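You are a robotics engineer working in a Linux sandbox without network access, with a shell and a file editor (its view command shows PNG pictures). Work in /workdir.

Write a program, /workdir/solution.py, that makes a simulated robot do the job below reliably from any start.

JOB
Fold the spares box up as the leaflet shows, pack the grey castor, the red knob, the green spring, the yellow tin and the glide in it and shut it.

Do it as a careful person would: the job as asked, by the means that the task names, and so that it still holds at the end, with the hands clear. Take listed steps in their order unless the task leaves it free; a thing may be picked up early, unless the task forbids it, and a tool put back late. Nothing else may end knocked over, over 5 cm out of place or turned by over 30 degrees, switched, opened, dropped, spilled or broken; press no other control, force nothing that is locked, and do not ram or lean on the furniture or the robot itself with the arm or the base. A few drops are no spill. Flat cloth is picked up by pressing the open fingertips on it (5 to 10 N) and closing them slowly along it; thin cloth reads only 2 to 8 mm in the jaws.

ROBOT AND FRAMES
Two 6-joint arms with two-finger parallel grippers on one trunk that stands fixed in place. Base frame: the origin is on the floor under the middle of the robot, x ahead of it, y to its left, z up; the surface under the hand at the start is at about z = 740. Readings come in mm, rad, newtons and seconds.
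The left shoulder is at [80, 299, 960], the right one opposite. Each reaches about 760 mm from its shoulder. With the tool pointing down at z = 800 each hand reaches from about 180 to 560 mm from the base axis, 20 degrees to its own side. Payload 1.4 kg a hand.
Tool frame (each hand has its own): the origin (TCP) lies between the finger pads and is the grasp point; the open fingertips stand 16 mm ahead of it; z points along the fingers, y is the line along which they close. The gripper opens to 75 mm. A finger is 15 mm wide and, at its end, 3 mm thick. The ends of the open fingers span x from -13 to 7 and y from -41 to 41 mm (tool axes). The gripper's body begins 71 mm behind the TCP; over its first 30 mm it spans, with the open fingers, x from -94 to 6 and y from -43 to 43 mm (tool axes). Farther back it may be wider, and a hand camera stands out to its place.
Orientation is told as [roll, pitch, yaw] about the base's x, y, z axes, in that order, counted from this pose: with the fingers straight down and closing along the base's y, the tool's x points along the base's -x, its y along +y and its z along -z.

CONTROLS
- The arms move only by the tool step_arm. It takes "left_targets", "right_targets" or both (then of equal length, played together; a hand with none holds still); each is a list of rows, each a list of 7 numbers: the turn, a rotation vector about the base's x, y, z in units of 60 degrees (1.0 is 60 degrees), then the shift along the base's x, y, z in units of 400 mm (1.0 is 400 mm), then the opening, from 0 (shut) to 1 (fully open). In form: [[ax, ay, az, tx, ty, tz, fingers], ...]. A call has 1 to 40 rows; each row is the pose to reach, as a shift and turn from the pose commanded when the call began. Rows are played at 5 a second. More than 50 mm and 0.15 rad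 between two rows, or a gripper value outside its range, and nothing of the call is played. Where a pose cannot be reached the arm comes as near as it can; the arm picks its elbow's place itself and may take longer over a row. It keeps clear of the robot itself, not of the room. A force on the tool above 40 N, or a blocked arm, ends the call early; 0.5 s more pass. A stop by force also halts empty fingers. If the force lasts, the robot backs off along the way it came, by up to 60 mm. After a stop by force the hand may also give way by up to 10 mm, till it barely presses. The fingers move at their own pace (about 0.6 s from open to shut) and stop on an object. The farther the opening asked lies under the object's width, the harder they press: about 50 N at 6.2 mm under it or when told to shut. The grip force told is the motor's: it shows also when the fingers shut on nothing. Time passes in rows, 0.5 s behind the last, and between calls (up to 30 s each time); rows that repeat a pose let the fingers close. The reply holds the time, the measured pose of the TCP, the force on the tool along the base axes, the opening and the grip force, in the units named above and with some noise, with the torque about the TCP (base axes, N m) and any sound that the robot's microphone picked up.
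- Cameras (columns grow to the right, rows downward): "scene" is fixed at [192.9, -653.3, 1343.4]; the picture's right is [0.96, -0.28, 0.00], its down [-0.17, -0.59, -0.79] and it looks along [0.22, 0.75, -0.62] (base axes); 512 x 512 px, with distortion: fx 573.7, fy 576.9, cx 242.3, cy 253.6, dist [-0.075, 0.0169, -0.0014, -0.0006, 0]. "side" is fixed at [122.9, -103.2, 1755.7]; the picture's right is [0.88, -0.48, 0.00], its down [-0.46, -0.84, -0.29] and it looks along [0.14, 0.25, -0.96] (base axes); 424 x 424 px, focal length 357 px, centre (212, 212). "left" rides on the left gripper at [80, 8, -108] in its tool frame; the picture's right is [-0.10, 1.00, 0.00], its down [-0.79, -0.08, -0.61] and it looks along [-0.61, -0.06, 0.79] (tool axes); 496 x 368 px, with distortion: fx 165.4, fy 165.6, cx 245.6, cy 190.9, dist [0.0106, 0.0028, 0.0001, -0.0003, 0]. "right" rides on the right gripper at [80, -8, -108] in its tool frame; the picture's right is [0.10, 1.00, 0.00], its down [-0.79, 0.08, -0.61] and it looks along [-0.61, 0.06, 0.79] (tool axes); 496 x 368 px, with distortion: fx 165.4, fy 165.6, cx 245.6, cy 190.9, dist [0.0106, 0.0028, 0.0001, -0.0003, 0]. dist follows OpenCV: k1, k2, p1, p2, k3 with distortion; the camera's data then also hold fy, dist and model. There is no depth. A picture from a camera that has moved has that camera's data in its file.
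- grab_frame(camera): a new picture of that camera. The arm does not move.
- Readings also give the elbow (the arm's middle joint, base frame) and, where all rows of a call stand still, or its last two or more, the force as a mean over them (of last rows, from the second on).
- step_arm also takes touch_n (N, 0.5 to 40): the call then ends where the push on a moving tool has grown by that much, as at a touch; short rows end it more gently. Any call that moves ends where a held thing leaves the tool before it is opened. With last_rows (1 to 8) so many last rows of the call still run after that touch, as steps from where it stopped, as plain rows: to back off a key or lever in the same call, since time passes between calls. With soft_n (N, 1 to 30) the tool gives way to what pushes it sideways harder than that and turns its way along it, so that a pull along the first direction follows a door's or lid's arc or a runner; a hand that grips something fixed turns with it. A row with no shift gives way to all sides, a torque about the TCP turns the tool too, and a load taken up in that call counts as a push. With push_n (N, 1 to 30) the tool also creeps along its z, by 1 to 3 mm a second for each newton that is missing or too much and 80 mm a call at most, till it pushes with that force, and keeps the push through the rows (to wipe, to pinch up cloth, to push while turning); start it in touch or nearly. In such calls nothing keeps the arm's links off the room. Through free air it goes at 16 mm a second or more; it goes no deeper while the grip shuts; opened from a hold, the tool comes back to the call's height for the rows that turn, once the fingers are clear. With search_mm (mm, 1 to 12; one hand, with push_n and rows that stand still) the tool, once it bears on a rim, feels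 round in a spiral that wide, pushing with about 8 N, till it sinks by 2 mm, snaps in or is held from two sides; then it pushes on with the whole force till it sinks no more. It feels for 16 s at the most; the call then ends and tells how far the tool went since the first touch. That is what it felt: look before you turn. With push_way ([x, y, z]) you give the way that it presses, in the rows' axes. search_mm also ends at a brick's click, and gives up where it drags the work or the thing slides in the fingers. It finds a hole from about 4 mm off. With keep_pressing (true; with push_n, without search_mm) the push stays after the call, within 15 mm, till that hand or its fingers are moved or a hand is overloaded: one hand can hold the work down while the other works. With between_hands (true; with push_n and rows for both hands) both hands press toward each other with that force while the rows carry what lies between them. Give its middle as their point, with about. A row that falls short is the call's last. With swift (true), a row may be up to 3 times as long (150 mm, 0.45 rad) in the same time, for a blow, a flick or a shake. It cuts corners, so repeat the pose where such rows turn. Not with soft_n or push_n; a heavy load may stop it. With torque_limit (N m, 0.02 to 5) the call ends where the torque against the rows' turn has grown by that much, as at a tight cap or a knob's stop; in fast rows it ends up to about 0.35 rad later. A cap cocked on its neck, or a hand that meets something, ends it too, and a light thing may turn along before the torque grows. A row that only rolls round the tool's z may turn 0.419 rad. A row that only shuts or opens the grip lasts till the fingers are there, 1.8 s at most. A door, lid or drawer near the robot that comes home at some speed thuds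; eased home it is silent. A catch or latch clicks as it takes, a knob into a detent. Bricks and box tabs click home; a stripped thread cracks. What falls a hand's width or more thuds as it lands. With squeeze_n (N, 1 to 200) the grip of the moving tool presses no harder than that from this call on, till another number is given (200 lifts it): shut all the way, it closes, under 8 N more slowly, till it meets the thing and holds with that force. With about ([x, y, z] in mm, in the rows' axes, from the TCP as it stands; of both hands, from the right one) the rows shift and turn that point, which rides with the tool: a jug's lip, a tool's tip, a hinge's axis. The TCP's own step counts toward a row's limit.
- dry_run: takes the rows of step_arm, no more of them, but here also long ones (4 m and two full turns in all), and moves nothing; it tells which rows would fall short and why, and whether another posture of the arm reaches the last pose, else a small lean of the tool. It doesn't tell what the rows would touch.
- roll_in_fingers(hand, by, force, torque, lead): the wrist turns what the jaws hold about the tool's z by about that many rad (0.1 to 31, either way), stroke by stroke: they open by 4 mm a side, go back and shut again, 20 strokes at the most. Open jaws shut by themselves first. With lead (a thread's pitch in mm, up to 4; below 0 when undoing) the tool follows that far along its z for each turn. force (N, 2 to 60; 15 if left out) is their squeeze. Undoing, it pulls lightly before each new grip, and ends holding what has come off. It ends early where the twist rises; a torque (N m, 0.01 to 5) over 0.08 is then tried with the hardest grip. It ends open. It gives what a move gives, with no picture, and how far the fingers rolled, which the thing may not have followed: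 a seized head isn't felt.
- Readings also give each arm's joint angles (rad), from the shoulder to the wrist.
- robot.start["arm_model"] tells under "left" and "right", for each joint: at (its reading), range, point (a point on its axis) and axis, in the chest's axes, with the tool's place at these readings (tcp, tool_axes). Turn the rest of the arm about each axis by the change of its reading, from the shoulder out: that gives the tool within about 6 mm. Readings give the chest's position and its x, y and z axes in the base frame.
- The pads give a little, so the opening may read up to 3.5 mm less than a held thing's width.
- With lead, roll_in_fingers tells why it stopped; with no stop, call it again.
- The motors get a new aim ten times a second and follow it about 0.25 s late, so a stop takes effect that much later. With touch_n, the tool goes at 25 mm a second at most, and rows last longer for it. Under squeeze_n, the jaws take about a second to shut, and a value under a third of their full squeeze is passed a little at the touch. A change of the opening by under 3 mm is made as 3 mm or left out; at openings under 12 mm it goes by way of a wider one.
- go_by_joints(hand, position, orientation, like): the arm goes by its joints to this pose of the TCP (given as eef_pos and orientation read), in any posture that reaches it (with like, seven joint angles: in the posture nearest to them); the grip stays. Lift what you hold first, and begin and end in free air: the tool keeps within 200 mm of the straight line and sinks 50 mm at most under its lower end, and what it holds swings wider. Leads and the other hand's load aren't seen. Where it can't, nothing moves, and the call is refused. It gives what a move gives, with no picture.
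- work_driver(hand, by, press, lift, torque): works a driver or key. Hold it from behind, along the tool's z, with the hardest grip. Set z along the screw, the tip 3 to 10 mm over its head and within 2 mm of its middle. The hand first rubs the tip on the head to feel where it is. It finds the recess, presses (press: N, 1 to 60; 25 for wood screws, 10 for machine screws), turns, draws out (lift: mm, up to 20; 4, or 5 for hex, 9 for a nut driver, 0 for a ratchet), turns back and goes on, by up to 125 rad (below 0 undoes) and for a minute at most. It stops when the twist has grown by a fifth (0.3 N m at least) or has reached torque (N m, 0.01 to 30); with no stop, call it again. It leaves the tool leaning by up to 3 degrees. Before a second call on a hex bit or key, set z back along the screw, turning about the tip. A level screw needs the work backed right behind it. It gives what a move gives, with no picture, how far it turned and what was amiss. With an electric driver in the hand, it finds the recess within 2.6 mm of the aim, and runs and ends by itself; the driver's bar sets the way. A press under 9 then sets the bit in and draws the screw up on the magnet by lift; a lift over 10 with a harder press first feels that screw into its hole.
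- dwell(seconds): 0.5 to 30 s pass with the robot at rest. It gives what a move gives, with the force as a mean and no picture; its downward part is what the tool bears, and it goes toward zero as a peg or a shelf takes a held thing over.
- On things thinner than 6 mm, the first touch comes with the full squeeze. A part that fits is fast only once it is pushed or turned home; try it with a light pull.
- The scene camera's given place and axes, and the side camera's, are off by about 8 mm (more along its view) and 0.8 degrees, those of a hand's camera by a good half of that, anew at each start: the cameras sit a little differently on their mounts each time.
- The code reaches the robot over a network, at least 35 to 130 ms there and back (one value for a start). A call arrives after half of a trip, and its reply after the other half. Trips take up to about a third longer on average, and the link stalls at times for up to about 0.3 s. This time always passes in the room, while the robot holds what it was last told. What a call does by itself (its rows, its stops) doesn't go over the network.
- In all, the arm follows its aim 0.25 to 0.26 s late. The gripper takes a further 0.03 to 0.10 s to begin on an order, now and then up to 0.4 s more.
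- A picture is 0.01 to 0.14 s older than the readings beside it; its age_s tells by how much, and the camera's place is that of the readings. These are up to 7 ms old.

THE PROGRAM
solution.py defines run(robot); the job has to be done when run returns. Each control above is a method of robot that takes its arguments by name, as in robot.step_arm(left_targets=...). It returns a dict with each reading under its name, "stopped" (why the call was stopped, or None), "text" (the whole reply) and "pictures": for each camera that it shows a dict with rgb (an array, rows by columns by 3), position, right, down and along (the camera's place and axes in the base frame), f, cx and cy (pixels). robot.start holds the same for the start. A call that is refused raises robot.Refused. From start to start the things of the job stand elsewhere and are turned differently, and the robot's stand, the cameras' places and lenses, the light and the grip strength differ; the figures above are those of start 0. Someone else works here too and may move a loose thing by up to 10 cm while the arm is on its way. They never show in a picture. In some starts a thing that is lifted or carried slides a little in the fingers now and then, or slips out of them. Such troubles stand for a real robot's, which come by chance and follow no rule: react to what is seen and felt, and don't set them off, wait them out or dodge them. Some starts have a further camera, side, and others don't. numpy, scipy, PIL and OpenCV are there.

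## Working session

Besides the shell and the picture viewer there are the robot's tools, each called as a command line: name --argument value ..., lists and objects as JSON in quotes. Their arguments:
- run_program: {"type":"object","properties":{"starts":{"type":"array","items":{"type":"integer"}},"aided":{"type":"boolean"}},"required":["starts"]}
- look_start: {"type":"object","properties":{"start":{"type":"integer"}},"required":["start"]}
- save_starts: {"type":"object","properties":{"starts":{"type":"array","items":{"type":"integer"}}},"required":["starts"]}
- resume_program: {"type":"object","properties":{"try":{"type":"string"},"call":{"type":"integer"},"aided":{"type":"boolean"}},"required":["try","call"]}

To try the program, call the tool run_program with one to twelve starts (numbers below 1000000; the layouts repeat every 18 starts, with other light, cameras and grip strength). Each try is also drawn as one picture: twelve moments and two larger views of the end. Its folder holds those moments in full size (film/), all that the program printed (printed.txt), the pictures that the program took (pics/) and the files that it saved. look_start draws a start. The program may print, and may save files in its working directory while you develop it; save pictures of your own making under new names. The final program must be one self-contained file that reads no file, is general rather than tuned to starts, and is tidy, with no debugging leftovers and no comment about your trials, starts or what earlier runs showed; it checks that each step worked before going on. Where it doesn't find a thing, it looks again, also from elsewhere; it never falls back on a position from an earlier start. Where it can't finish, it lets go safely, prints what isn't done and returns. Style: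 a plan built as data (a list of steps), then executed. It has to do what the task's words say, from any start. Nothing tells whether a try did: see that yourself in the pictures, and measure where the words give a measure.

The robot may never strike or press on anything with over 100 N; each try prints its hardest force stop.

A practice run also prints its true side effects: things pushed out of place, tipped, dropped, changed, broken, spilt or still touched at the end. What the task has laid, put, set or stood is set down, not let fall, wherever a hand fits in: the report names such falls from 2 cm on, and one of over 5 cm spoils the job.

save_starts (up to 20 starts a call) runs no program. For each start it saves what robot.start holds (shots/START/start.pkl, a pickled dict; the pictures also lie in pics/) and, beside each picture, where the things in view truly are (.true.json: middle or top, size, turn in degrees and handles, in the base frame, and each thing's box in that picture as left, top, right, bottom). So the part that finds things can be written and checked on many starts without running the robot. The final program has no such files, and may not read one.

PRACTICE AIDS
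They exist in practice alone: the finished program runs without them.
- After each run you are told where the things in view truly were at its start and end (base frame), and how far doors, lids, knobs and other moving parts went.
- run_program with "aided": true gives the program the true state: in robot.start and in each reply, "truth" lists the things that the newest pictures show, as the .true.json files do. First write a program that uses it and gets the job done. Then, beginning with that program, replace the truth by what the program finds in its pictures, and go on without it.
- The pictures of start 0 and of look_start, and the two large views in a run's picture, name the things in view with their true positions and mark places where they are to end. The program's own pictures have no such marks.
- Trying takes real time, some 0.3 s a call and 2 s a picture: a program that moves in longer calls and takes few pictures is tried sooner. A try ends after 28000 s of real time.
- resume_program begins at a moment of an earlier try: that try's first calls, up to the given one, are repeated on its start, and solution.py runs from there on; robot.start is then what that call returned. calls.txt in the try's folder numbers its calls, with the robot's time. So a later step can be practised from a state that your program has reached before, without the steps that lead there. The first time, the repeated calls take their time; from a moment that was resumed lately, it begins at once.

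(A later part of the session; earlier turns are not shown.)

```bash
cd /workdir; cat src/e_move.py
```

```text
from e_find import *
# ---------------------------------------------------------------- holding, sliding and carrying

SHUT = np.vstack([FINGER, FINGER * [1, -1, 1, 1]])
FLOOR = 2 * HALF
INSIDE = np.array([[-80, -52], [80, 63]])  # the part of the floor that wings and flap leave free
PACKINGS = [{'grey castor': (-33 * s, 22, 70 + 50 * s), 'red knob': (0, -28, 0), 'green spring': (55 * s, -28, 0),
             'yellow tin': (37 * s, 34, 0), 'glide': (-55 * s, -27, 0)} for s in (1, -1)]  # x, y and turn in the box
LEANS = (-10, 5, 20, 32, 44)
HANDY = np.array([405, -15])               # where the arms get at all sides of the box


def stands_out(R, direction, depth=12):
    """How far the last `depth` mm of the shut fingers stand out from their tip in this direction."""
    near = SHUT[SHUT[:, 2] > TIP[2] - depth]
    way = times(np.swapaxes(R, -1, -2), direction)
    return np.max(way @ (near[:, :3] - TIP).T + near[:, 3], -1)


def clear(move, offset, **more):
    """A waypoint beside another, with no push."""
    return replace(move, pose=rigid(p=offset) @ move.pose, force=np.zeros(3), torque=np.zeros(3), **more)


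def past_shelf(arm, pose, spare_pose):
    """How much farther out a hand has to stand for its camera to see a spare past the shelf."""
    eye, near = (pose @ MOUNT[arm.name])[..., :3, 3], spare_pose[..., 0, 3] - 24
    edge, top = SHELF[0, 3] + 8, SHELF[3, 3]
    return np.maximum(edge - (near - edge) * (eye[..., 2] - top) / (top - TABLE) - eye[..., 0], 0)


def stations(way, step):
    """Places (x, y, yaw) of the box along a way, about `step` apart."""
    legs = [np.linspace(a, b, int(np.linalg.norm((b - a) * [1, 1, 250]) / step) + 2)[1:] for a, b in zip(way, way[1:])]
    return np.vstack([way[0], *legs])


class Mover(Finder):
    """Strokes that hold the card down, slide it, and carry the spares."""

    handled = None

    def lying(self):
        """The panels that lie on the table, or nearly."""
        return tuple(name for name, T in panel_frames(self.belief.folds()).items() if T[2, 2] > 0.9)

    def holding(self, xs, ys, best, on_wall=False, leans=(-28, 0, 28), way=(), folds={}):
        """Shut fingers press the card down at one of these places, if they can near `best`, and lead it along `way`."""
        touches = (*FRONT, *FRONT_EARS, 'lid', 'flap') if on_wall else self.lying()

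        def moves(arm, options):
            x, y, yaw, lean_x, lean_y = options.T
            R, box = hand(yaw, lean_x, lean_y), self.belief.box()
            low = FLOOR + WALL * on_wall + stands_out(R, -UP)
            over = [Move(box @ place(R, vec(x, y, low + z)), step=20, folds=folds, touches=touches * (z < 20))
                    for z in (70, 12, 0)]
            down, press = replace(over[2], force=-11 * UP, step=3, pause=1), arm.firmest(over[2].pose)
            cost = np.hypot(lean_x, lean_y) / 80 + on_wall * np.cos(rad(yaw)) ** 2 / 2
            if len(way):
                places = [flat_pose(*to) for to in way[1:]]
                return [*over[:2], replace(down, cost=cost),
                        *[replace(down, pose=to @ inverse(box) @ down.pose, box=to) for to in places]]
            return [*over[:2], down, replace(over[2], force=vec(0, 0, -press), cost=cost + (19 - press) / 5)]

        def mismatch(options, work):
            return np.hypot(*(options[:, :2] - best(work)).T) / 80

        options, frames = grid(xs, ys, range(-135, 181, 45), (-20, 0, 20), leans), panel_frames(self.belief.folds())
        off_card = np.min([card_distance(options[:, :3] * [1, 1, 0], name, frames[name]) for name in self.lying()], 0)
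        return Stroke(options[(off_card < 2) | on_wall], moves, mismatch)

    def chosen(self, stroke, hold=None, arms=None):
        choice = self.choose(stroke, hold, arms)[1]
        if choice is None:
            raise NoRoom('no room for the hands')
        return choice

    def begin(self, stroke, hold=None):
        """Choose a stroke, take hold, look from its first pose; returns the arm, its moves and the holder."""
        arm, option, held = self.chosen(stroke, hold)
        holder = self.other(arm) if hold else None
        if holder:
            first = hold.moves(holder, held)[0]
            self.travel(holder, first.pose, 0).wait(1)
            self.play()
            self.look(holder)
            *down, press = hold.moves(holder, held)
            self.follow(holder, down)
            self.play()
            self.note('hold', holder)
            holder.go(holder.pose(), press.push())
            self.play()
            self.belief.loosen(4)
        else:
            self.park(self.other(arm))
        first = stroke.moves(arm, option)[0]
        self.travel(arm, first.pose, first.opening).wait(1)
        self.play()
        self.look(arm)
        return arm, stroke.moves(arm, option), holder

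    def end(self, holder, slack=4):
        if holder:
            holder.rise(18)
            self.play()
        self.belief.loosen(slack)

    def pinch(self, names, options, height, folds={}):
        """Poses in the box frame with the pads on both faces of a panel, the tips this far from its crease.

        An option is the panel's number among the names, the place along its crease, the hand's flip and its lean.
        """
        number, along, flip, lean = options
        frames = panel_frames(self.belief.folds() | folds)
        F = np.array([frames[name] @ crease_frame(name) for name in names])[np.int32(number)]
        return F @ rigid(spin(1, np.pi / 2)) @ place(spin(0, rad(lean)) @ hand(90 * flip), vec(0, along, height))

    def dragging(self, way):
        """A standing side wall is pinched at its top and the box is led along a way of places (x, y, yaw)."""
        standing = [name for name in SIDES if 65 < self.belief.folds()[name] < 105]

        def moves(arm, options):
            def move(box, height, opening=3, **more):
                return Move(box @ self.pinch(standing, options.T, WALL - 20 + height), opening, touches=standing,
                            box=box, grip=3 * (opening == 3), **more)

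            start, *places = [self.belief.box(), *[flat_pose(*to) for to in way[1:]]]
            cost = abs(options.T[1]) / 100 + abs(options.T[3]) / 60
            return [move(start, 60, 36, cost=cost), move(start, 0, 36, step=12),
                    move(start, 0, pause=3), move(start, 3), *[move(to, 3, step=10) for to in places],
                    move(places[-1], 0, pause=2), move(places[-1], 0, 24, pause=2), move(places[-1], 70, 24, pause=1)]

        options = grid(range(len(standing)), (-35, 0, 35), (-1, 1), (-30, -15, 0, 15, 30))
        return Stroke(options, moves) if standing else None

    def shift_box(self, way):
        """Drag the box along a way by a wall, or if none can be held, slide it under the fingertips."""
        stroke = self.dragging(way)
        if stroke is None or self.choose(stroke)[1] is None:
            return self.slide(way)
        arm, moves, _ = self.begin(stroke)
        self.follow(arm, moves[1:3])
        self.play()
        if arm.width < 1.0:
            raise Trouble('the side wall is not in the fingers')
        self.follow(arm, moves[3:-2])
        self.belief.expect(Belief.PLACE, way[-1], [7, 7, 0.05])
        self.play()
        self.note('*dragged', arm)
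        self.follow(arm, moves[-2:])
        self.play()
        self.look(arm)

    def slide(self, way):
        """Both hands press on the card, far apart, and lead it along a way of places (x, y, yaw)."""
        front = self.holding((-35, 0, 35), (-105, -35), None, way=way)
        lid = self.holding((-35, 0, 35), (170, 215), lambda work: (0, 215), way=way)
        arm, option, held = self.chosen(front, lid)
        strokes = {arm: (front, option), self.other(arm): (lid, held)}
        for arm, (stroke, option) in strokes.items():
            self.travel(arm, stroke.moves(arm, option)[0].pose, 0).wait(1)
            self.play()
        for arm in strokes:
            self.look(arm)
        for arm, (stroke, option) in strokes.items():
            self.follow(arm, stroke.moves(arm, option)[:3])
        self.play()
        grips = {arm: inverse(self.belief.box()) @ arm.pose() for arm in strokes}
        pulls = {arm: np.zeros(2) for arm in strokes}
        for station in [*stations([self.belief.x[Belief.PLACE], *way[1:]], 10)[1:], *[way[-1]] * 3]:
            for arm, grip in grips.items():
                arm.go(flat_pose(*station) @ grip, [*pulls[arm], -11]).wait(1)
            self.level()
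            self.play()
            for arm, pull in pulls.items():
                pulls[arm] = capped(pull + 0.55 * arm.force_for(arm.lag() * [1, 1, 0])[:2], 13)
                self.note('slide', arm)
        for arm in strokes:
            arm.go(arm.pose(), -9 * UP).rise(18)
        self.play()
        self.belief.expect(Belief.PLACE, way[-1], [10, 10, 0.05])
        self.inspect()

    def card_points(self, places):
        """Points round the card's panels with the box at each of these places."""
        return apply(flat_pose(*np.transpose(places))[:, None], edge_points(panel_frames(self.belief.folds()))[::5])

    def way_to(self, goal):
        """A way for the box that keeps it off the leaflet and the shelf, or None."""
        start = self.belief.x[Belief.PLACE]
        nearer, solids = [min(start[0], goal[0]) - back for back in (0, 25)], [SHELF - [0, 0, 0, -4], *self.obstacles]
        detours = [[np.r_[x, start[1:]], np.r_[x, goal[1:]]] for x in nearer]
        for via in [[], *[detour[:1] for detour in detours], *detours]:
            points = self.card_points(stations([start, *via, goal], 12))
            room = np.min([solid_distance(points, planes).min(1) for planes in solids], 0)
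            if room[-1] > 14 and room.min() > min(room[0] - 0.5, 12):
                return [start, *via, goal]
        return None

    def near_card(self, way, wanted=30):
        """The spares on the table that the card would come close to on this way, or leave less room than wanted."""
        points = self.card_points(stations(way, 15))
        room = np.r_[np.full(len(points) - 1, 16), wanted]
        return [name for name, spare in self.spares.items()
                if name not in self.packed and (spare.distance(points).min(1) < room).any()]

    def effort(self, strokes, goal, without=()):
        """What the strokes would cost with the box at this place and these spares out of the way."""
        twin = copy.copy(self)
        twin.spares = {name: spare for name, spare in self.spares.items() if name not in without}
        twin.belief = copy.deepcopy(self.belief)
        twin.belief.x[Belief.PLACE] = goal
        return strokes(twin) + max(self.first_edge + 50 - goal[0], 0) / 20  # the base stays where table was seen

    def make_room(self, strokes, easy):
        """Slide the box and set spares aside, unless the strokes (a function that rates them) are easy already."""
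        for _ in range(3):
            cost = self.effort(strokes, self.belief.x[Belief.PLACE]) - 0.6
            if cost < easy:
                return
            self.place_leaflet()
            cost, way, blocking = self.better_place(strokes, cost, easy)
            if way is None:
                return
            if all(self.clear_away(name, way) for name in blocking) and len(way) > 1:
                self.shift_box([self.belief.x[Belief.PLACE], *way[1:]])
            easy = max(easy, cost) + 0.3

    def clear_away(self, name, way):
        """Take a spare out of the box's way; says whether a hand could."""
        try:
            self.set_aside(name, way, self.spares[name].pose[:3, 3])
        except NoRoom:
            if self.handled:
                raise
            self.spares[name].stuck = True
        return not self.spares[name].stuck

    def pick(self, names, strokes, easy):
        """The first of these panels whose strokes are easy already, or else the easiest, with room made for it."""
        costs = {}
        for name in names:
            costs[name] = self.effort(functools.partial(strokes, name=name), self.belief.x[Belief.PLACE])
            if costs[name] - 0.6 < easy:
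                return name
        name = min(costs, key=costs.get)
        self.make_room(functools.partial(strokes, name=name), easy)
        return name

    def better_place(self, strokes, cost, easy):
        """What the strokes cost at a better place for the box, the way there, and the spares that are in that way."""
        here, best, tried = self.belief.x[Belief.PLACE], (cost, None, ()), 0
        straight = np.pi * np.round(here[2] / np.pi)
        goals = grid(range(325, 446, 20), HANDY[1] + np.arange(-120, 121, 40),
                     straight + rad([-22, -14, -7, 0, 7, 14, 22]))
        odd = (np.linalg.norm((goals - [*HANDY, straight]) / [50, 150, 0.6], axis=1)
               + np.linalg.norm((goals - here) / [500, 500, 2], axis=1))
        ways = itertools.islice(filter(None, map(self.way_to, goals[np.argsort(odd)])), 24)
        rooms = itertools.cycle([30] * 7 + [100])
        for way, wanted in itertools.chain([([here], 30)], zip(ways, rooms), [([here], 100)]):
            blocking = self.near_card(way, wanted)
            if len(way) == 1 and not blocking or any(self.spares[name].stuck for name in blocking):
                continue
            cost, tried = self.effort(strokes, way[-1], blocking) + 0.2 * len(blocking), tried + 1
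            if cost < best[0]:
                best = cost, way, blocking
            if best[0] < easy + tried / 12:
                break
        return best

    def taking(self, name):
        """A spare is gripped from above and lifted; an option is the hand's yaw on it and its lean."""
        spare = self.spares[name]

        def moves(arm, options):
            yaw, lean = options.T
            wide = min(spare.width + 36, OPEN)

            def move(height, opening, **more):
                return Move(shift(0, 0, height) @ spare.pose @ spare.grasp(yaw, lean), opening, touches=(name,), **more)

            cost = abs(lean - 10) / 50 + np.minimum(abs(np.sin(rad(yaw))) * 2, 0.8) * bool(spare.period)
            out = past_shelf(arm, move(55, wide).pose, spare.pose)
            return [clear(move(70, OPEN), vec(out, 0, 0), cost=cost + out / 40),
                    clear(move(40, wide), vec(out, 0, 0), pause=1),
                    move(40, wide, step=15), move(0, wide, step=8, pause=1),
                    move(0, spare.width, grip=OPEN, pause=5), move(60, spare.width, grip=OPEN, step=15)]

        return Stroke(grid(spare.grips or range(0, 360, 20), LEANS), moves)

    def setting(self, name, goals, costs):
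        """A spare is set down; an option is the grasp and the number of one of these poses."""
        spare = self.spares[name]

        def moves(arm, options):
            yaw, lean, goal = options.T

            def move(height, free=0, **more):
                pose = shift(0, 0, height) @ goals[np.int32(goal)] @ spare.grasp(yaw, lean)
                return Move(pose, spare.width + free, grip=OPEN * (free == 0), touches=(name,), **more)

            cost = costs[np.int32(goal)] + past_shelf(arm, move(70).pose, goals[np.int32(goal)]) / 20
            return [move(75, cost=cost), move(12, step=12), move(0, force=-1.5 * UP, step=3, pause=2),
                    move(0, 9, pause=3), move(70, 9, step=12)]

        return Stroke(grid(spare.grips or [0], LEANS, range(len(goals))), moves)

    def plan_carry(self, name, taking, setting, slack):
        """The arm and grasp with which a spare is taken and set down most easily, and the ways to set it down then.

        To do both with one grasp may cost `slack` more than to do each in the easiest way.
        """
        best, choice, apart = np.inf, None, np.full(2, np.inf)
        for arm in self.arms:
            takes, costs, _ = self.rate(arm, taking.moves(arm, taking.options))
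            sets, set_costs, _ = self.rate(arm, setting.moves(arm, setting.options))
            apart = np.minimum(apart, [costs.min(initial=np.inf), set_costs.min(initial=np.inf)])
            for grasp, cost in zip(taking.options[takes], costs):
                same = (setting.options[sets, :2] == grasp * [bool(self.spares[name].period), 1]).all(1)
                if same.any() and cost + set_costs[same].min() < best:
                    best = cost + set_costs[same].min()
                    choice = arm, grasp, replace(setting, options=setting.options[sets[same]])
        if choice is None or best > apart.sum() + slack:
            raise NoRoom(f'no hand can carry the {name} there')
        return choice

    def sight(self, arm, name):
        """Look for a spare where it should be; says how far off it is."""
        spare, lens, self.handled = self.spares[name], self.picture(arm), name
        self.fit([lens])
        for reach in (20, 120):
            score, pose = spare.match(lens, spare.pose[:2, 3], reach, spare.pose[2, 3] - TABLE)
            others = [other.pose for other in self.spares.values() if other is not spare and other.pose is not None]
            if score > 1 and all(gap(pose, other)[0] > 22 for other in others):
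                if spare.period:
                    turns = [pose @ rigid(spin(2, a)) for a in rad(np.arange(0, 360, spare.period))]
                    pose = min(turns, key=lambda turned: gap(turned, spare.pose)[1])
                (distance, angle), spare.pose, self.handled = gap(pose, spare.pose), pose, None
                return distance + 20 * angle
        raise Trouble(f'the {name} is not where it was')

    def carry(self, name, goals, costs, slack=np.inf):
        """Pick a spare up and set it down at the best of these poses."""
        spare, taking = self.spares[name], self.taking(name)
        for tolerance in (9, 9, 12, 16, 20):
            arm, grasp, setting = self.plan_carry(name, taking, self.setting(name, goals, costs), slack)
            self.park(self.other(arm))
            self.travel(arm, taking.moves(arm, grasp)[0].pose, OPEN).wait(2)
            self.play()
            if self.sight(arm, name) > tolerance:
                continue
            self.follow(arm, taking.moves(arm, grasp)[1:2])
            self.play()
            if self.sight(arm, name) < tolerance:
                break
        else:
            raise Trouble(f'the {name} does not stay where it is seen')
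        self.handled, (*_, above, down, grip, lift) = name, taking.moves(arm, grasp)
        self.follow(arm, [above, down])
        self.play()
        self.note('down', arm)
        if arm.lag()[2] < -9:
            raise Trouble(f'the fingers do not get down beside the {name}')
        self.bear(arm, name, [grip], squeeze_n=30)
        arm.load, arm.bulk = down, 26.0
        self.bear(arm, name, [lift])
        option = self.chosen(setting, arms=[arm])[1]
        self.travel(arm, setting.moves(arm, option)[0].pose).wait(2)
        self.bear(arm, name, [])
        self.fit([self.picture(arm)])
        moves = setting.moves(arm, option)
        self.bear(arm, name, moves[:3])
        self.note('*set', arm)
        if arm.lag()[2] < -14:
            raise Trouble(f'the {name} does not get down')
        spare.pose = rigid(p=-arm.lag() * [1, 1, 0]) @ goals[int(option[2])]
        arm.load, arm.bulk = None, 0.0
        self.follow(arm, moves[3:])
        self.play(squeeze_n=UNLIMITED)
        self.handled = None
        return arm

    def bear(self, arm, name, moves, **options):
        self.follow(arm, moves)
        self.play(**options)
        self.check_load(arm, name)

    def check_load(self, arm, name):
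        if not 0.6 * self.spares[name].width < arm.width < self.spares[name].width + 14:
            raise Trouble(f'the {name} is not in the fingers')

    def set_aside(self, name, way, near):
        """Carry a spare to a free place near this point that is well clear of the box's way."""
        spare, last = self.spares[name], way[-1]
        places = np.array([*stations(way, 15), [*HANDY, np.pi * np.round(last[2] / np.pi)]])
        before_front = apply(flat_pose(*places[-2:].T), [0, -235, 0])
        card = np.vstack([self.card_points(places).reshape(-1, 3)[::3], before_front])
        spots = grid(np.arange(max(self.first_edge + 20, 240), 570, 20), self.middle + np.arange(-520, 521, 20),
                     [TABLE + 10])
        room = [np.linalg.norm(spots[:, None] - card, axis=-1).min(1) - 15,
                *[solid_distance(spots, planes) - 30 for planes in self.obstacles],
                *[other.distance(spots) for other in self.spares.values() if other is not spare]]
        cost = np.linalg.norm(spots - near, axis=1) / 150 + np.exp((65 - np.min(room, 0)) / 12)
        best = np.argsort(cost)[:8]
        x, y, yaw = np.r_[tuple(np.c_[spots[best, :2], np.full(len(best), a)] for a in rad(np.arange(0, 360, 45)))].T
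        self.sight(self.carry(name, flat_pose(x, y, yaw), np.tile(cost[best], 8)), name)

    def places_in_box(self, name, reach, step):
        """Poses for a spare within reach of its slot in either packing, and how much is wrong with each."""
        spare, box, poses, costs = self.spares[name], self.belief.box(), [], []
        shifts = np.arange(-reach, reach + 1, step)
        offsets = grid(shifts, shifts, (-15, 0, 15) if spare.period and reach < 20 else range(0, 360, 30))
        for slots in PACKINGS:
            x, y, yaw = (slots[name] + offsets).T
            pose = box @ rigid(spin(2, rad(yaw)), vec(x, y, FLOOR))
            centres, radii = apply(pose[:, None], spare.balls * [1, 1, 0]), spare.balls[:, 2]
            local = apply(inverse(box), centres)[..., :2]
            room = [np.minimum(local - INSIDE[0], INSIDE[1] - local).min(-1) + 6,
                    *[self.spares[other].distance(centres) for other in self.packed]]
            astray = sum(np.linalg.norm(self.spares[other].pose[:2, 3] - apply(box, vec(*slots[other][:2], 0))[:2])
                         for other in self.packed)
            poses.append(pose)
            crowding = np.exp((4 - (np.min(room, 0) - radii).min(1)) / 2)
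            costs.append(np.hypot(*offsets.T[:2]) / 12 + crowding + astray / 30
                         + bool(spare.period) * 20 * np.sin(np.pi * offsets[:, 2] / 360) ** 2)
        poses, costs = np.vstack(poses), np.hstack(costs)
        best = np.argsort(costs)[:min(np.sum(costs < costs.min() + 2 + reach / 8), 200 if spare.period else 900)]
        return poses[best], costs[best]

    def pack(self, name):
        """Set a spare down in its slot, by way of a handier place if that helps, or else wherever it fits."""
        spare = self.spares[name]
        for reach, step, slack in ((5, 5, 1.2), (5, 5, 1.2), (15, 5, np.inf), (120, 8, np.inf)):
            try:
                return self.see_packed(self.carry(name, *self.places_in_box(name, reach, step), slack), name)
            except NoRoom:
                if self.handled or reach > 15:
                    raise
            if not spare.relayed:
                spare.relayed = True
                self.set_aside(name, [self.belief.x[Belief.PLACE]], vec(self.belief.x[0], spare.pose[1, 3], TABLE))

    def see_packed(self, arm, name):
        """Look whether a spare lies where it was set down in the box; if it is not seen, it has to be sought."""
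        spare, lens = self.spares[name], self.picture(arm)
        self.fit([lens])
        self.handled = None if spare.match(lens, spare.pose[:2, 3], 20, FLOOR)[0] > 1 else name

    def in_box(self, name):
        """Whether a spare lies within the walls of the box."""
        x, y, _ = apply(inverse(self.belief.box()), self.spares[name].pose[:3, 3])
        return self.belief.folds()['front'] > 80 and abs(x) < 90 and abs(y) < 70

    def under_lid(self, name):
        """Whether a spare lies where it does not keep wings or flap from coming down."""
        spare = self.spares[name]
        centres = apply(inverse(self.belief.box()) @ spare.pose, spare.balls * [1, 1, 0])[:, :2]
        room = np.minimum(centres - INSIDE[0], INSIDE[1] + [0, 10] - centres).min(1) - spare.balls[:, 2]
        return self.in_box(name) and room.min() > -12
```

```bash
cd /workdir; cat src/e_find.py
```

```text
from d_plan import *
# ---------------------------------------------------------------- finding things on the table

CELL = 2.0
TABLE_TOP = np.stack(np.meshgrid(np.arange(80, 860, CELL), np.arange(-640, 640, CELL), indexing='ij'), -1)
FAR_EDGE = 770
LIKENESS, LIKENESS_IN_BOX = 0.45, 0.28  # the least match at which a spare counts as seen
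PAD = np.array([-1, 0, 7.0])
TABLE_GREY, CARD_BROWN = (1, 1, 1), (0.65, 0.52, 0.35)
LEAFLET_HALF, LEAFLET_LEAN = 210, rad(30)
LEAFLET = np.array([[-np.cos(LEAFLET_LEAN), 0, np.sin(LEAFLET_LEAN), 0], [1, 0, 0, 200], [0, 0, 1, 270],
                    [0, 1, 0, LEAFLET_HALF], [0, -1, 0, LEAFLET_HALF]])


def square(half, cell):
    return np.stack(np.meshgrid(*[np.arange(-(half // cell), half // cell + 1) * cell] * 2, indexing='ij'), -1)


def plan_view(lens, places, height):
    """The picture as it falls on these places of a level plane over the table, and how well each is seen."""
    points = apply(inverse(lens.pose), vec(places[..., 0], places[..., 1], TABLE + height))
    return sample(lens.image, lens.pixels(points)), lens.shows(points, 2) * (300 / np.linalg.norm(points, axis=-1)) ** 6


def overview(lenses, height):
    """The table from above, put together from several pictures, and where it was seen."""
    views = [plan_view(lens, TABLE_TOP, height) for lens in lenses]
    total = sum(weight for _, weight in views)
    return np.float32(sum(rgb * weight[..., None] for rgb, weight in views) / (total[..., None] + 1e-12)), total > 0


def paint(canvas, cell, points, eye, height, colour):
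    """Fill the outline of a convex body as it falls, seen from `eye`, on a plan view centred on the origin."""
    fallen = eye + (points - eye) * (eye[2] - height) / np.maximum(eye[2] - points[:, 2:], 20)
    outline = cv2.convexHull(np.int32(8 * (fallen[:, 1::-1] / cell + len(canvas) // 2)))
    cv2.fillConvexPoly(canvas, outline, colour, shift=3)


def best_match(pairs, turns):
    """Where, and how turned, patterns gather most from their views of the table: the share and (x, y, turn)."""
    best = -np.inf, None
    for angle in turns:
        score = 0
        for evidence, pattern in pairs:
            M = cv2.getRotationMatrix2D((len(pattern) // 2,) * 2, np.degrees(angle), 1)
            score += cv2.filter2D(np.float32(evidence[::2, ::2]), -1, cv2.warpAffine(pattern, M, pattern.shape),
                                  borderType=cv2.BORDER_CONSTANT) / abs(pattern).sum() / len(pairs)
        if score.max() > best[0]:
            best = score.max(), np.r_[TABLE_TOP[::2, ::2].reshape(-1, 2)[score.argmax()], angle]
    return best


def card_evidence(rgb, seen):
    return np.clip((0.12 - abs(warmth(rgb) - 0.25)) / 0.04, -1, 1) * (seen > 0)


def card_mask(eye, folds, cell):
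    """Where the card falls on the table, seen from a point in the box frame."""
    card = np.zeros((2 * int(380 // cell) + 1,) * 2, np.float32)
    for name, frame in panel_frames(folds).items():
        paint(card, cell, apply(frame, vec(*PANELS[name].corners.T, 0)), eye, 2, 1)
    return card


def card_pattern(eye, folds):
    """The card (1) and the table round it (-1)."""
    card = card_mask(eye, folds, 2 * CELL)
    return 2 * card - cv2.dilate(card, np.ones((15, 15)))


def find_leaflet(lenses, nearest):
    """The pose of the middle of the leaflet's foot, a bright edge of known length beyond x = `nearest`, or None."""
    rgb, seen = overview(lenses, 0)
    light = cv2.blur(rgb[..., 1] + rgb[..., 2] / 2, (3, 3))
    step = np.roll(light, -2, 0) / (np.roll(light, 2, 0) + 1)
    evidence = np.clip((step - 1.15) / 0.2, 0, 1) * np.roll(warmth(rgb) < 0.14, 3, 0)
    evidence = np.where(cv2.erode(np.uint8(seen), np.ones((7, 7))), evidence, 0.3) * (TABLE_TOP[..., 0] > nearest)
    x, y = np.moveaxis(abs(square(LEAFLET_HALF + 60, 2 * CELL)), -1, 0)
    line = np.float32((x < 1) * np.where(y < LEAFLET_HALF, 1, -1))
    share, found = best_match([(evidence, line)], rad(np.arange(-40, 41)))
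    return flat_pose(*found) if share > 0.4 else None


def rings(*sizes):
    """Points of level circles, each given by its radius and height."""
    angles = rad(np.arange(0, 360, 18))
    return np.vstack([vec(r * np.cos(angles), r * np.sin(angles), z) for r, z in sizes])


def rod(radius, start, stop, y, z):
    return rings((radius, start), (radius, stop))[:, ::-1] + [0, y, z]


def tones(rgb):
    """Brightness and two hues, on scales where shade only adds a constant."""
    r, g, b = np.moveaxis(np.log(rgb + 0.06), -1, 0)
    return np.float32(np.stack([(r + g + b) / 3, 1.5 * (r - g), g - b], -1))


def detail(view):
    """The fine pattern of a view in tones, with the hues stressed."""
    return (view - cv2.blur(view, (13, 13))) * np.float32([1, 3, 3])


@dataclass
class Spare:
    """A part to be packed: its coloured convex pieces, painted in this order, and where it lies."""
    pieces: list
    balls: list               # (x, y, radius) of upright cylinders that hold it
    grip_height: float
    width: float
    period: float = 0.0       # the turn in degrees after which it looks the same; 0 if it is round
    grips: tuple = ()         # the hand's yaws on it that give a good hold, if it is not round
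    pose: np.ndarray = None
    relayed: bool = False     # whether it was brought nearer for packing
    stuck: bool = False       # whether no way was found to set it aside

    def __post_init__(self):
        self.grips = (*self.grips, *np.add(self.grips, 180))
        self.balls = np.array(self.balls, float)
        self.top = max(points[:, 2].max() for points, _ in self.pieces)

    def grasp(self, yaw, lean):
        return place(spin(2, rad(yaw)) @ hand(0, lean), self.grip_height * UP, PAD)

    def distance(self, points):
        x, y, z = beyond(points, moved(np.eye(3, 4), self.pose))
        beside = np.min([np.sqrt((x - a) ** 2 + (y - b) ** 2) - radius for a, b, radius in self.balls], 0)
        return np.sqrt(np.maximum(beside, 0) ** 2 + np.maximum(z - self.top, 0) ** 2)

    def match(self, lens, near, reach, floor=0.0, cell=1.25):
        """How well (1 is just enough), and at which pose, the part fits a picture within `reach` of a place."""
        places = near + square(reach + 55, cell)
        rgb, seen = plan_view(lens, places, floor + 20)
        if not seen.any():
            return 0.0, None
        ground = np.median(rgb[seen > 0], 0)
        view = tones(np.where(seen[..., None] > 0, rgb, ground) / ground[1])
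        eye, fits = lens.pose[:3, 3] - [*near, TABLE + floor], []
        for yaw in rad(np.arange(0, self.period, 10) if self.period else [0]):
            canvas = np.zeros(square(55, cell).shape[:2] + (3,), np.float32)
            for points, colour in self.pieces:
                paint(canvas, cell, points @ spin(2, yaw).T, eye, 20, colour)
            body = canvas[..., 0] > 0
            canvas[~body] = CARD_BROWN if floor else TABLE_GREY
            mask = cv2.dilate(np.uint8(body), cv2.getStructuringElement(cv2.MORPH_ELLIPSE, (int(16 / cell) | 1,) * 2))
            model, n = cv2.blur(tones(canvas), (3, 3)), len(canvas)
            score = cv2.matchTemplate(view, model, cv2.TM_CCOEFF_NORMED, mask=mask)
            score[~(abs(score) <= 1)] = 0
            i, j = np.unravel_index(score.argmax(), score.shape)
            fine = cv2.matchTemplate(detail(view[i:i + n, j:j + n]), detail(model), cv2.TM_CCOEFF_NORMED).item()
            pose = shift(0, 0, floor) @ flat_pose(*places[i + n // 2, j + n // 2], yaw)
            likeness = (score[i, j] + fine) / 2 / (LIKENESS_IN_BOX if floor else LIKENESS)
            fits.append((score[i, j] + 2 * fine, likeness, pose))
        return max(fits, key=lambda fit: fit[0])[1:]


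def make_spares():
    dark, metal, hood = (0.36, 0.36, 0.38), (1.15, 1.1, 0.95), rings((22.5, 8), (22.5, 25))
    castor = [(rings((20.5, 0), (20.5, 15)), (0.85, 0.85, 0.88)), (rings((17, 15), (17, 25)), (0.15, 0.15, 0.16)),
              (hood[hood[:, 0] > -3], (0.28, 0.28, 0.29)), (rod(6.5, 0, 25, 14, 23), (0.28, 0.28, 0.29)),
              (rod(4, 32, 46, 14, 23), (1.6, 1.55, 1.4)), (rings((19.7, 27), (19.7, 38)), (1.25, 1.25, 1.3)),
              (rings((14.6, 38)), (0.28, 0.28, 0.29))]
    knob = [(rings((21.5, 0), (21.5, 32)), (1.4, 0.38, 0.33))]
    spring = [(rod(13.5, -18, 18, 0, 13.5), (0.3, 0.66, 0.34))]
    tin = [(rings((23.5, 0), (23.5, 22)), (1.45, 1.1, 0.3))]
    glide = [(rings((21, 0), (21, 6), (8, 17)), dark), (rings((5, 18), (5, 40)), metal)]
    return {'grey castor': Spare(castor, [(0, 1, 22), (24, 15.5, 8), (43, 15.5, 7)], 18, 44, 360, (-20, 0, 20)),
            'red knob': Spare(knob, [(0, 0, 22)], 16, 43),
            'green spring': Spare(spring, [(-7, 0, 16), (7, 0, 16)], 13, 27, 180, (-20, 0, 20)),
            'yellow tin': Spare(tin, [(0, 0, 24)], 12, 47),
            'glide': Spare(glide, [(0, 0, 21)], 30, 10)}


def blobs(lenses, obstacles, count=20):
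    """The places on the table that stand out most, in colour, darkness or pattern, from all that lies round them."""
    rgb, seen = overview(lenses, 20)
    rgb[~seen] = ground = np.median(rgb[seen], 0)
    view = tones(rgb / ground[1])
    middle = cv2.blur(np.dstack([view, 3 * abs(view - cv2.blur(view, (9, 9)))[..., 0]]), (15, 15))
    around = [np.roll(middle, np.int32(np.round(22 * vec(np.cos(a), np.sin(a), 0)[:2])), (0, 1))
              for a in rad(np.arange(0, 360, 30))]
    contrast = np.percentile(np.linalg.norm(middle - around, axis=-1), 20, axis=0)
    contrast *= seen & (TABLE_TOP[..., 0] < FAR_EDGE)
    for planes in obstacles:
        contrast *= solid_distance(vec(*TABLE_TOP.T, TABLE + 10), planes).T > 0
    peaks = contrast * (contrast == cv2.dilate(contrast, np.ones((21, 21))))
    return TABLE_TOP.reshape(-1, 2)[np.argsort(-peaks.ravel())[:count]]


def best_lens(lenses, near):
    return max(lenses, key=lambda lens: np.percentile(plan_view(lens, near + square(35, 7), 20)[1], 5))


class Finder(Hands):
    """Looking at the table."""

    FIRST_VIEWS = [((295, 300, 930), 0, 0), ((400, 200, 1020), -10, 14), ((380, 170, 960), -65, 0)]
    MORE_VIEWS = [((430, 370, 990), 0, 20), ((270, 430, 930), 45, 0), ((310, 130, 960), -20, 0)]
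    CLOSE_VIEWS = [((350, 150, 880), 0, 0), ((320, 170, 840), -50, 0), ((340, 180, 825), 10, 20)]

    def views(self, views):
        """Pictures by both hands; a view is the left fingertips' place, yaw and lean, mirrored for the right."""
        lenses = []
        for point, yaw, lean in views:
            goals = {arm: place(hand(yaw * arm.side, lean), np.multiply(point, [1, arm.side, 1])) for arm in self.arms}
            ready = [arm for arm in self.arms
                     if self.margins(self.shapes(arm, arm.joints(goals[arm]), OPEN)).min() > 0.8]
            for arm in 2 * sorted(ready, key=lambda arm: arm.side * arm.plan[1, 3]):
                if gap(arm.plan, goals[arm])[0] > 15 or arm.opening < OPEN:
                    self.travel(arm, goals[arm], OPEN).wait(2)
                    self.play()
            lenses += map(self.picture, ready)
        return lenses

    def place_leaflet(self):
        """Find the leaflet in the first pictures, with the cameras as they are now calibrated."""
        for lens in self.first_lenses:
            lens.pose = self.belief.camera(lens, self.belief.x)
        leaflet = find_leaflet(self.first_lenses, self.first_edge + 120)
        if leaflet is not None:
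            self.obstacles = [moved(LEAFLET, leaflet)]

    def find_blank(self, lenses):
        flat = card_pattern(1e4 * UP, {})
        share, found = best_match([(card_evidence(*overview(lenses, 2)), flat)], rad(np.arange(-180, 180, 4)))
        self.belief.expect(Belief.PLACE, found, [15, 15, 0.06])
        self.belief.expect_folds(dict.fromkeys(CREASES, 0), 0.3)
        return share > 0.35 and self.fit(lenses)

    def find_spares(self, lenses, names):
        """Give each of these spares the place where it fits best; returns those that were not found."""
        fits = []
        for near in blobs(lenses, self.obstacles):
            lens, floor = best_lens(lenses, near), 2 * HALF * self.on_card(near)
            fits += [(*spare.match(lens, near, 24, floor), name) for name, spare in self.spares.items()]
        found = {}
        for score, pose, name in sorted(fits, key=lambda fit: -fit[0]):
            if score > 1 and name not in found and all(gap(pose, other)[0] > 25 for other in found.values()):
                found[name] = pose
        for name in set(names) & set(found):
            self.spares[name].pose = found[name]
        return [name for name in names if name not in found]

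    def on_card(self, point):
        local = apply(inverse(self.belief.box()), vec(*point, TABLE))
        return any(card_distance(local, name, frame) < 2 and frame[2, 2] > 0.9
                   for name, frame in panel_frames(self.belief.folds()).items())

    def survey(self):
        """Find the blank, the leaflet and the spares, and calibrate both arms on the blank's outline."""
        self.spares, self.obstacles, lenses = make_spares(), [], self.views(self.FIRST_VIEWS)
        if not self.find_blank(lenses):
            lenses += self.views(self.MORE_VIEWS)
            if not self.find_blank(lenses):
                raise Trouble('the blank was not found')
        outline = apply(self.belief.box(), edge_points(panel_frames({})))
        self.first_edge, self.middle = outline[:, 0].min(), outline[:, 1].mean()
        self.first_lenses = list(lenses)
        self.place_leaflet()
        for lens in self.views(self.CLOSE_VIEWS):
            self.fit([lens])
            self.first_lenses.append(lens)
        self.place_leaflet()
        if missing := self.seek(list(self.spares), lenses):
            raise Trouble('not found: ' + ', '.join(missing))

    def seek(self, names, lenses):
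        """Find spares in these pictures, or else from other places; returns those that were not found."""
        if missing := self.find_spares(lenses, names):
            more = self.views(self.MORE_VIEWS)
            self.fit(more)
            missing = self.find_spares(lenses + more, self.find_spares(more, missing))
        return missing

    def likeliest(self, lenses, guesses):
        """Of these guesses at some creases and the present belief, the one that best explains where card is seen."""
        box, places, folds = self.belief.box(), square(380, CELL), self.belief.folds()
        places = apply(box, vec(places[..., 0], places[..., 1], 0))[..., :2]
        guesses = [{name: folds[name] for name in guesses[0]}, *guesses]
        scores = 15.0 * (np.arange(len(guesses)) == 0)
        for lens in lenses:
            evidence = card_evidence(*plan_view(lens, places, 2))
            eye = apply(inverse(box), lens.pose[:3, 3])
            scores += [np.sum(evidence * card_mask(eye, folds | guess, CELL)) for guess in guesses]
        return guesses[scores.argmax()]

    def telling_views(self, arm, creases):
        """Poses of a hand, first those from which the card's outline tells most about these creases."""
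        box, folds = self.belief.box(), self.belief.folds()
        x, y, z, yaw = grid(range(-160, 161, 80), range(-160, 321, 80), (120, 190), range(-135, 181, 45)).T
        poses = box @ place(hand(yaw), vec(x, y, z))
        poses = poses[(joint_room(arm.joints(poses)) > 0.15) & (poses[:, 1, 3] * arm.side > -120)]
        poses = poses[self.clearances(arm, arm.joints(poses), 0).min(1) > 2.5]
        frames, lens, worth = panel_frames(folds), self.sights[arm], []
        points = np.array([edge_points(panel_frames(folds | {name: folds[name] + 1})) for name in creases])
        points = points.reshape(-1, len(EDGE_POINTS), 3)
        for pose in poses:
            V = inverse(pose @ MOUNT[arm.name]) @ box
            index, pixels, normals = silhouette(lens, {name: V @ T for name, T in frames.items()}, 3)
            motion = np.sum((lens.pixels(apply(V, points[:, index])) - pixels) * normals, -1)
            telling = np.log(abs(motion).sum(1) + 0.5) / np.arange(1, len(creases) + 1)
            worth.append(np.log(len(index) + 1) + telling.sum())
        return poses[np.argsort(worth)[::-1]]

    def view_box(self, creases):
        """A telling picture by each hand, while the other keeps out of the way."""
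        lenses = []
        for arm in sorted(self.arms, key=lambda arm: arm.side * arm.plan[1, 3]):
            self.park(self.other(arm))
            for pose in self.telling_views(arm, creases)[:1]:
                self.travel(arm, pose, 0).wait(2)
                self.play()
                lenses.append(self.picture(arm))
        return lenses

    def inspect(self, doubts=()):
        """Look at the box with both hands: where it lies now, and which guess of each list of doubts holds."""
        prior, creases = self.belief, [name for guesses in doubts for name in guesses[0]]
        for least, close in ((0.6, True), (0.45, False)):
            lenses, fits = self.view_box(creases) if close else self.views(self.FIRST_VIEWS), []
            for lost in (False, True):
                self.belief = copy.deepcopy(prior)
                if lost:
                    self.find_box(lenses)
                for guesses in doubts * min(len(doubts), 2):
                    self.belief.expect_folds(self.likeliest(lenses, guesses), 4)
                fits.append(self.belief.fitted(lenses))
                if fits[-1][0] > 0.75:
                    break
            self.belief = prior
            if self.adopt(lenses, *max(fits, key=lambda fit: fit[0]), least):
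                return
        raise Trouble('the box does not look as it should')

    def find_box(self, lenses):
        for spread in (40, 8):
            to_box = inverse(self.belief.box())
            pairs = [(card_evidence(*plan_view(lens, TABLE_TOP, 2)),
                      card_pattern(apply(to_box, lens.pose[:3, 3]), self.belief.folds())) for lens in lenses]
            _, found = best_match(pairs, self.belief.x[2] + rad(np.linspace(-spread, spread, 17)))
            self.belief.expect(Belief.PLACE, found, [7, 7, 0.04])
```

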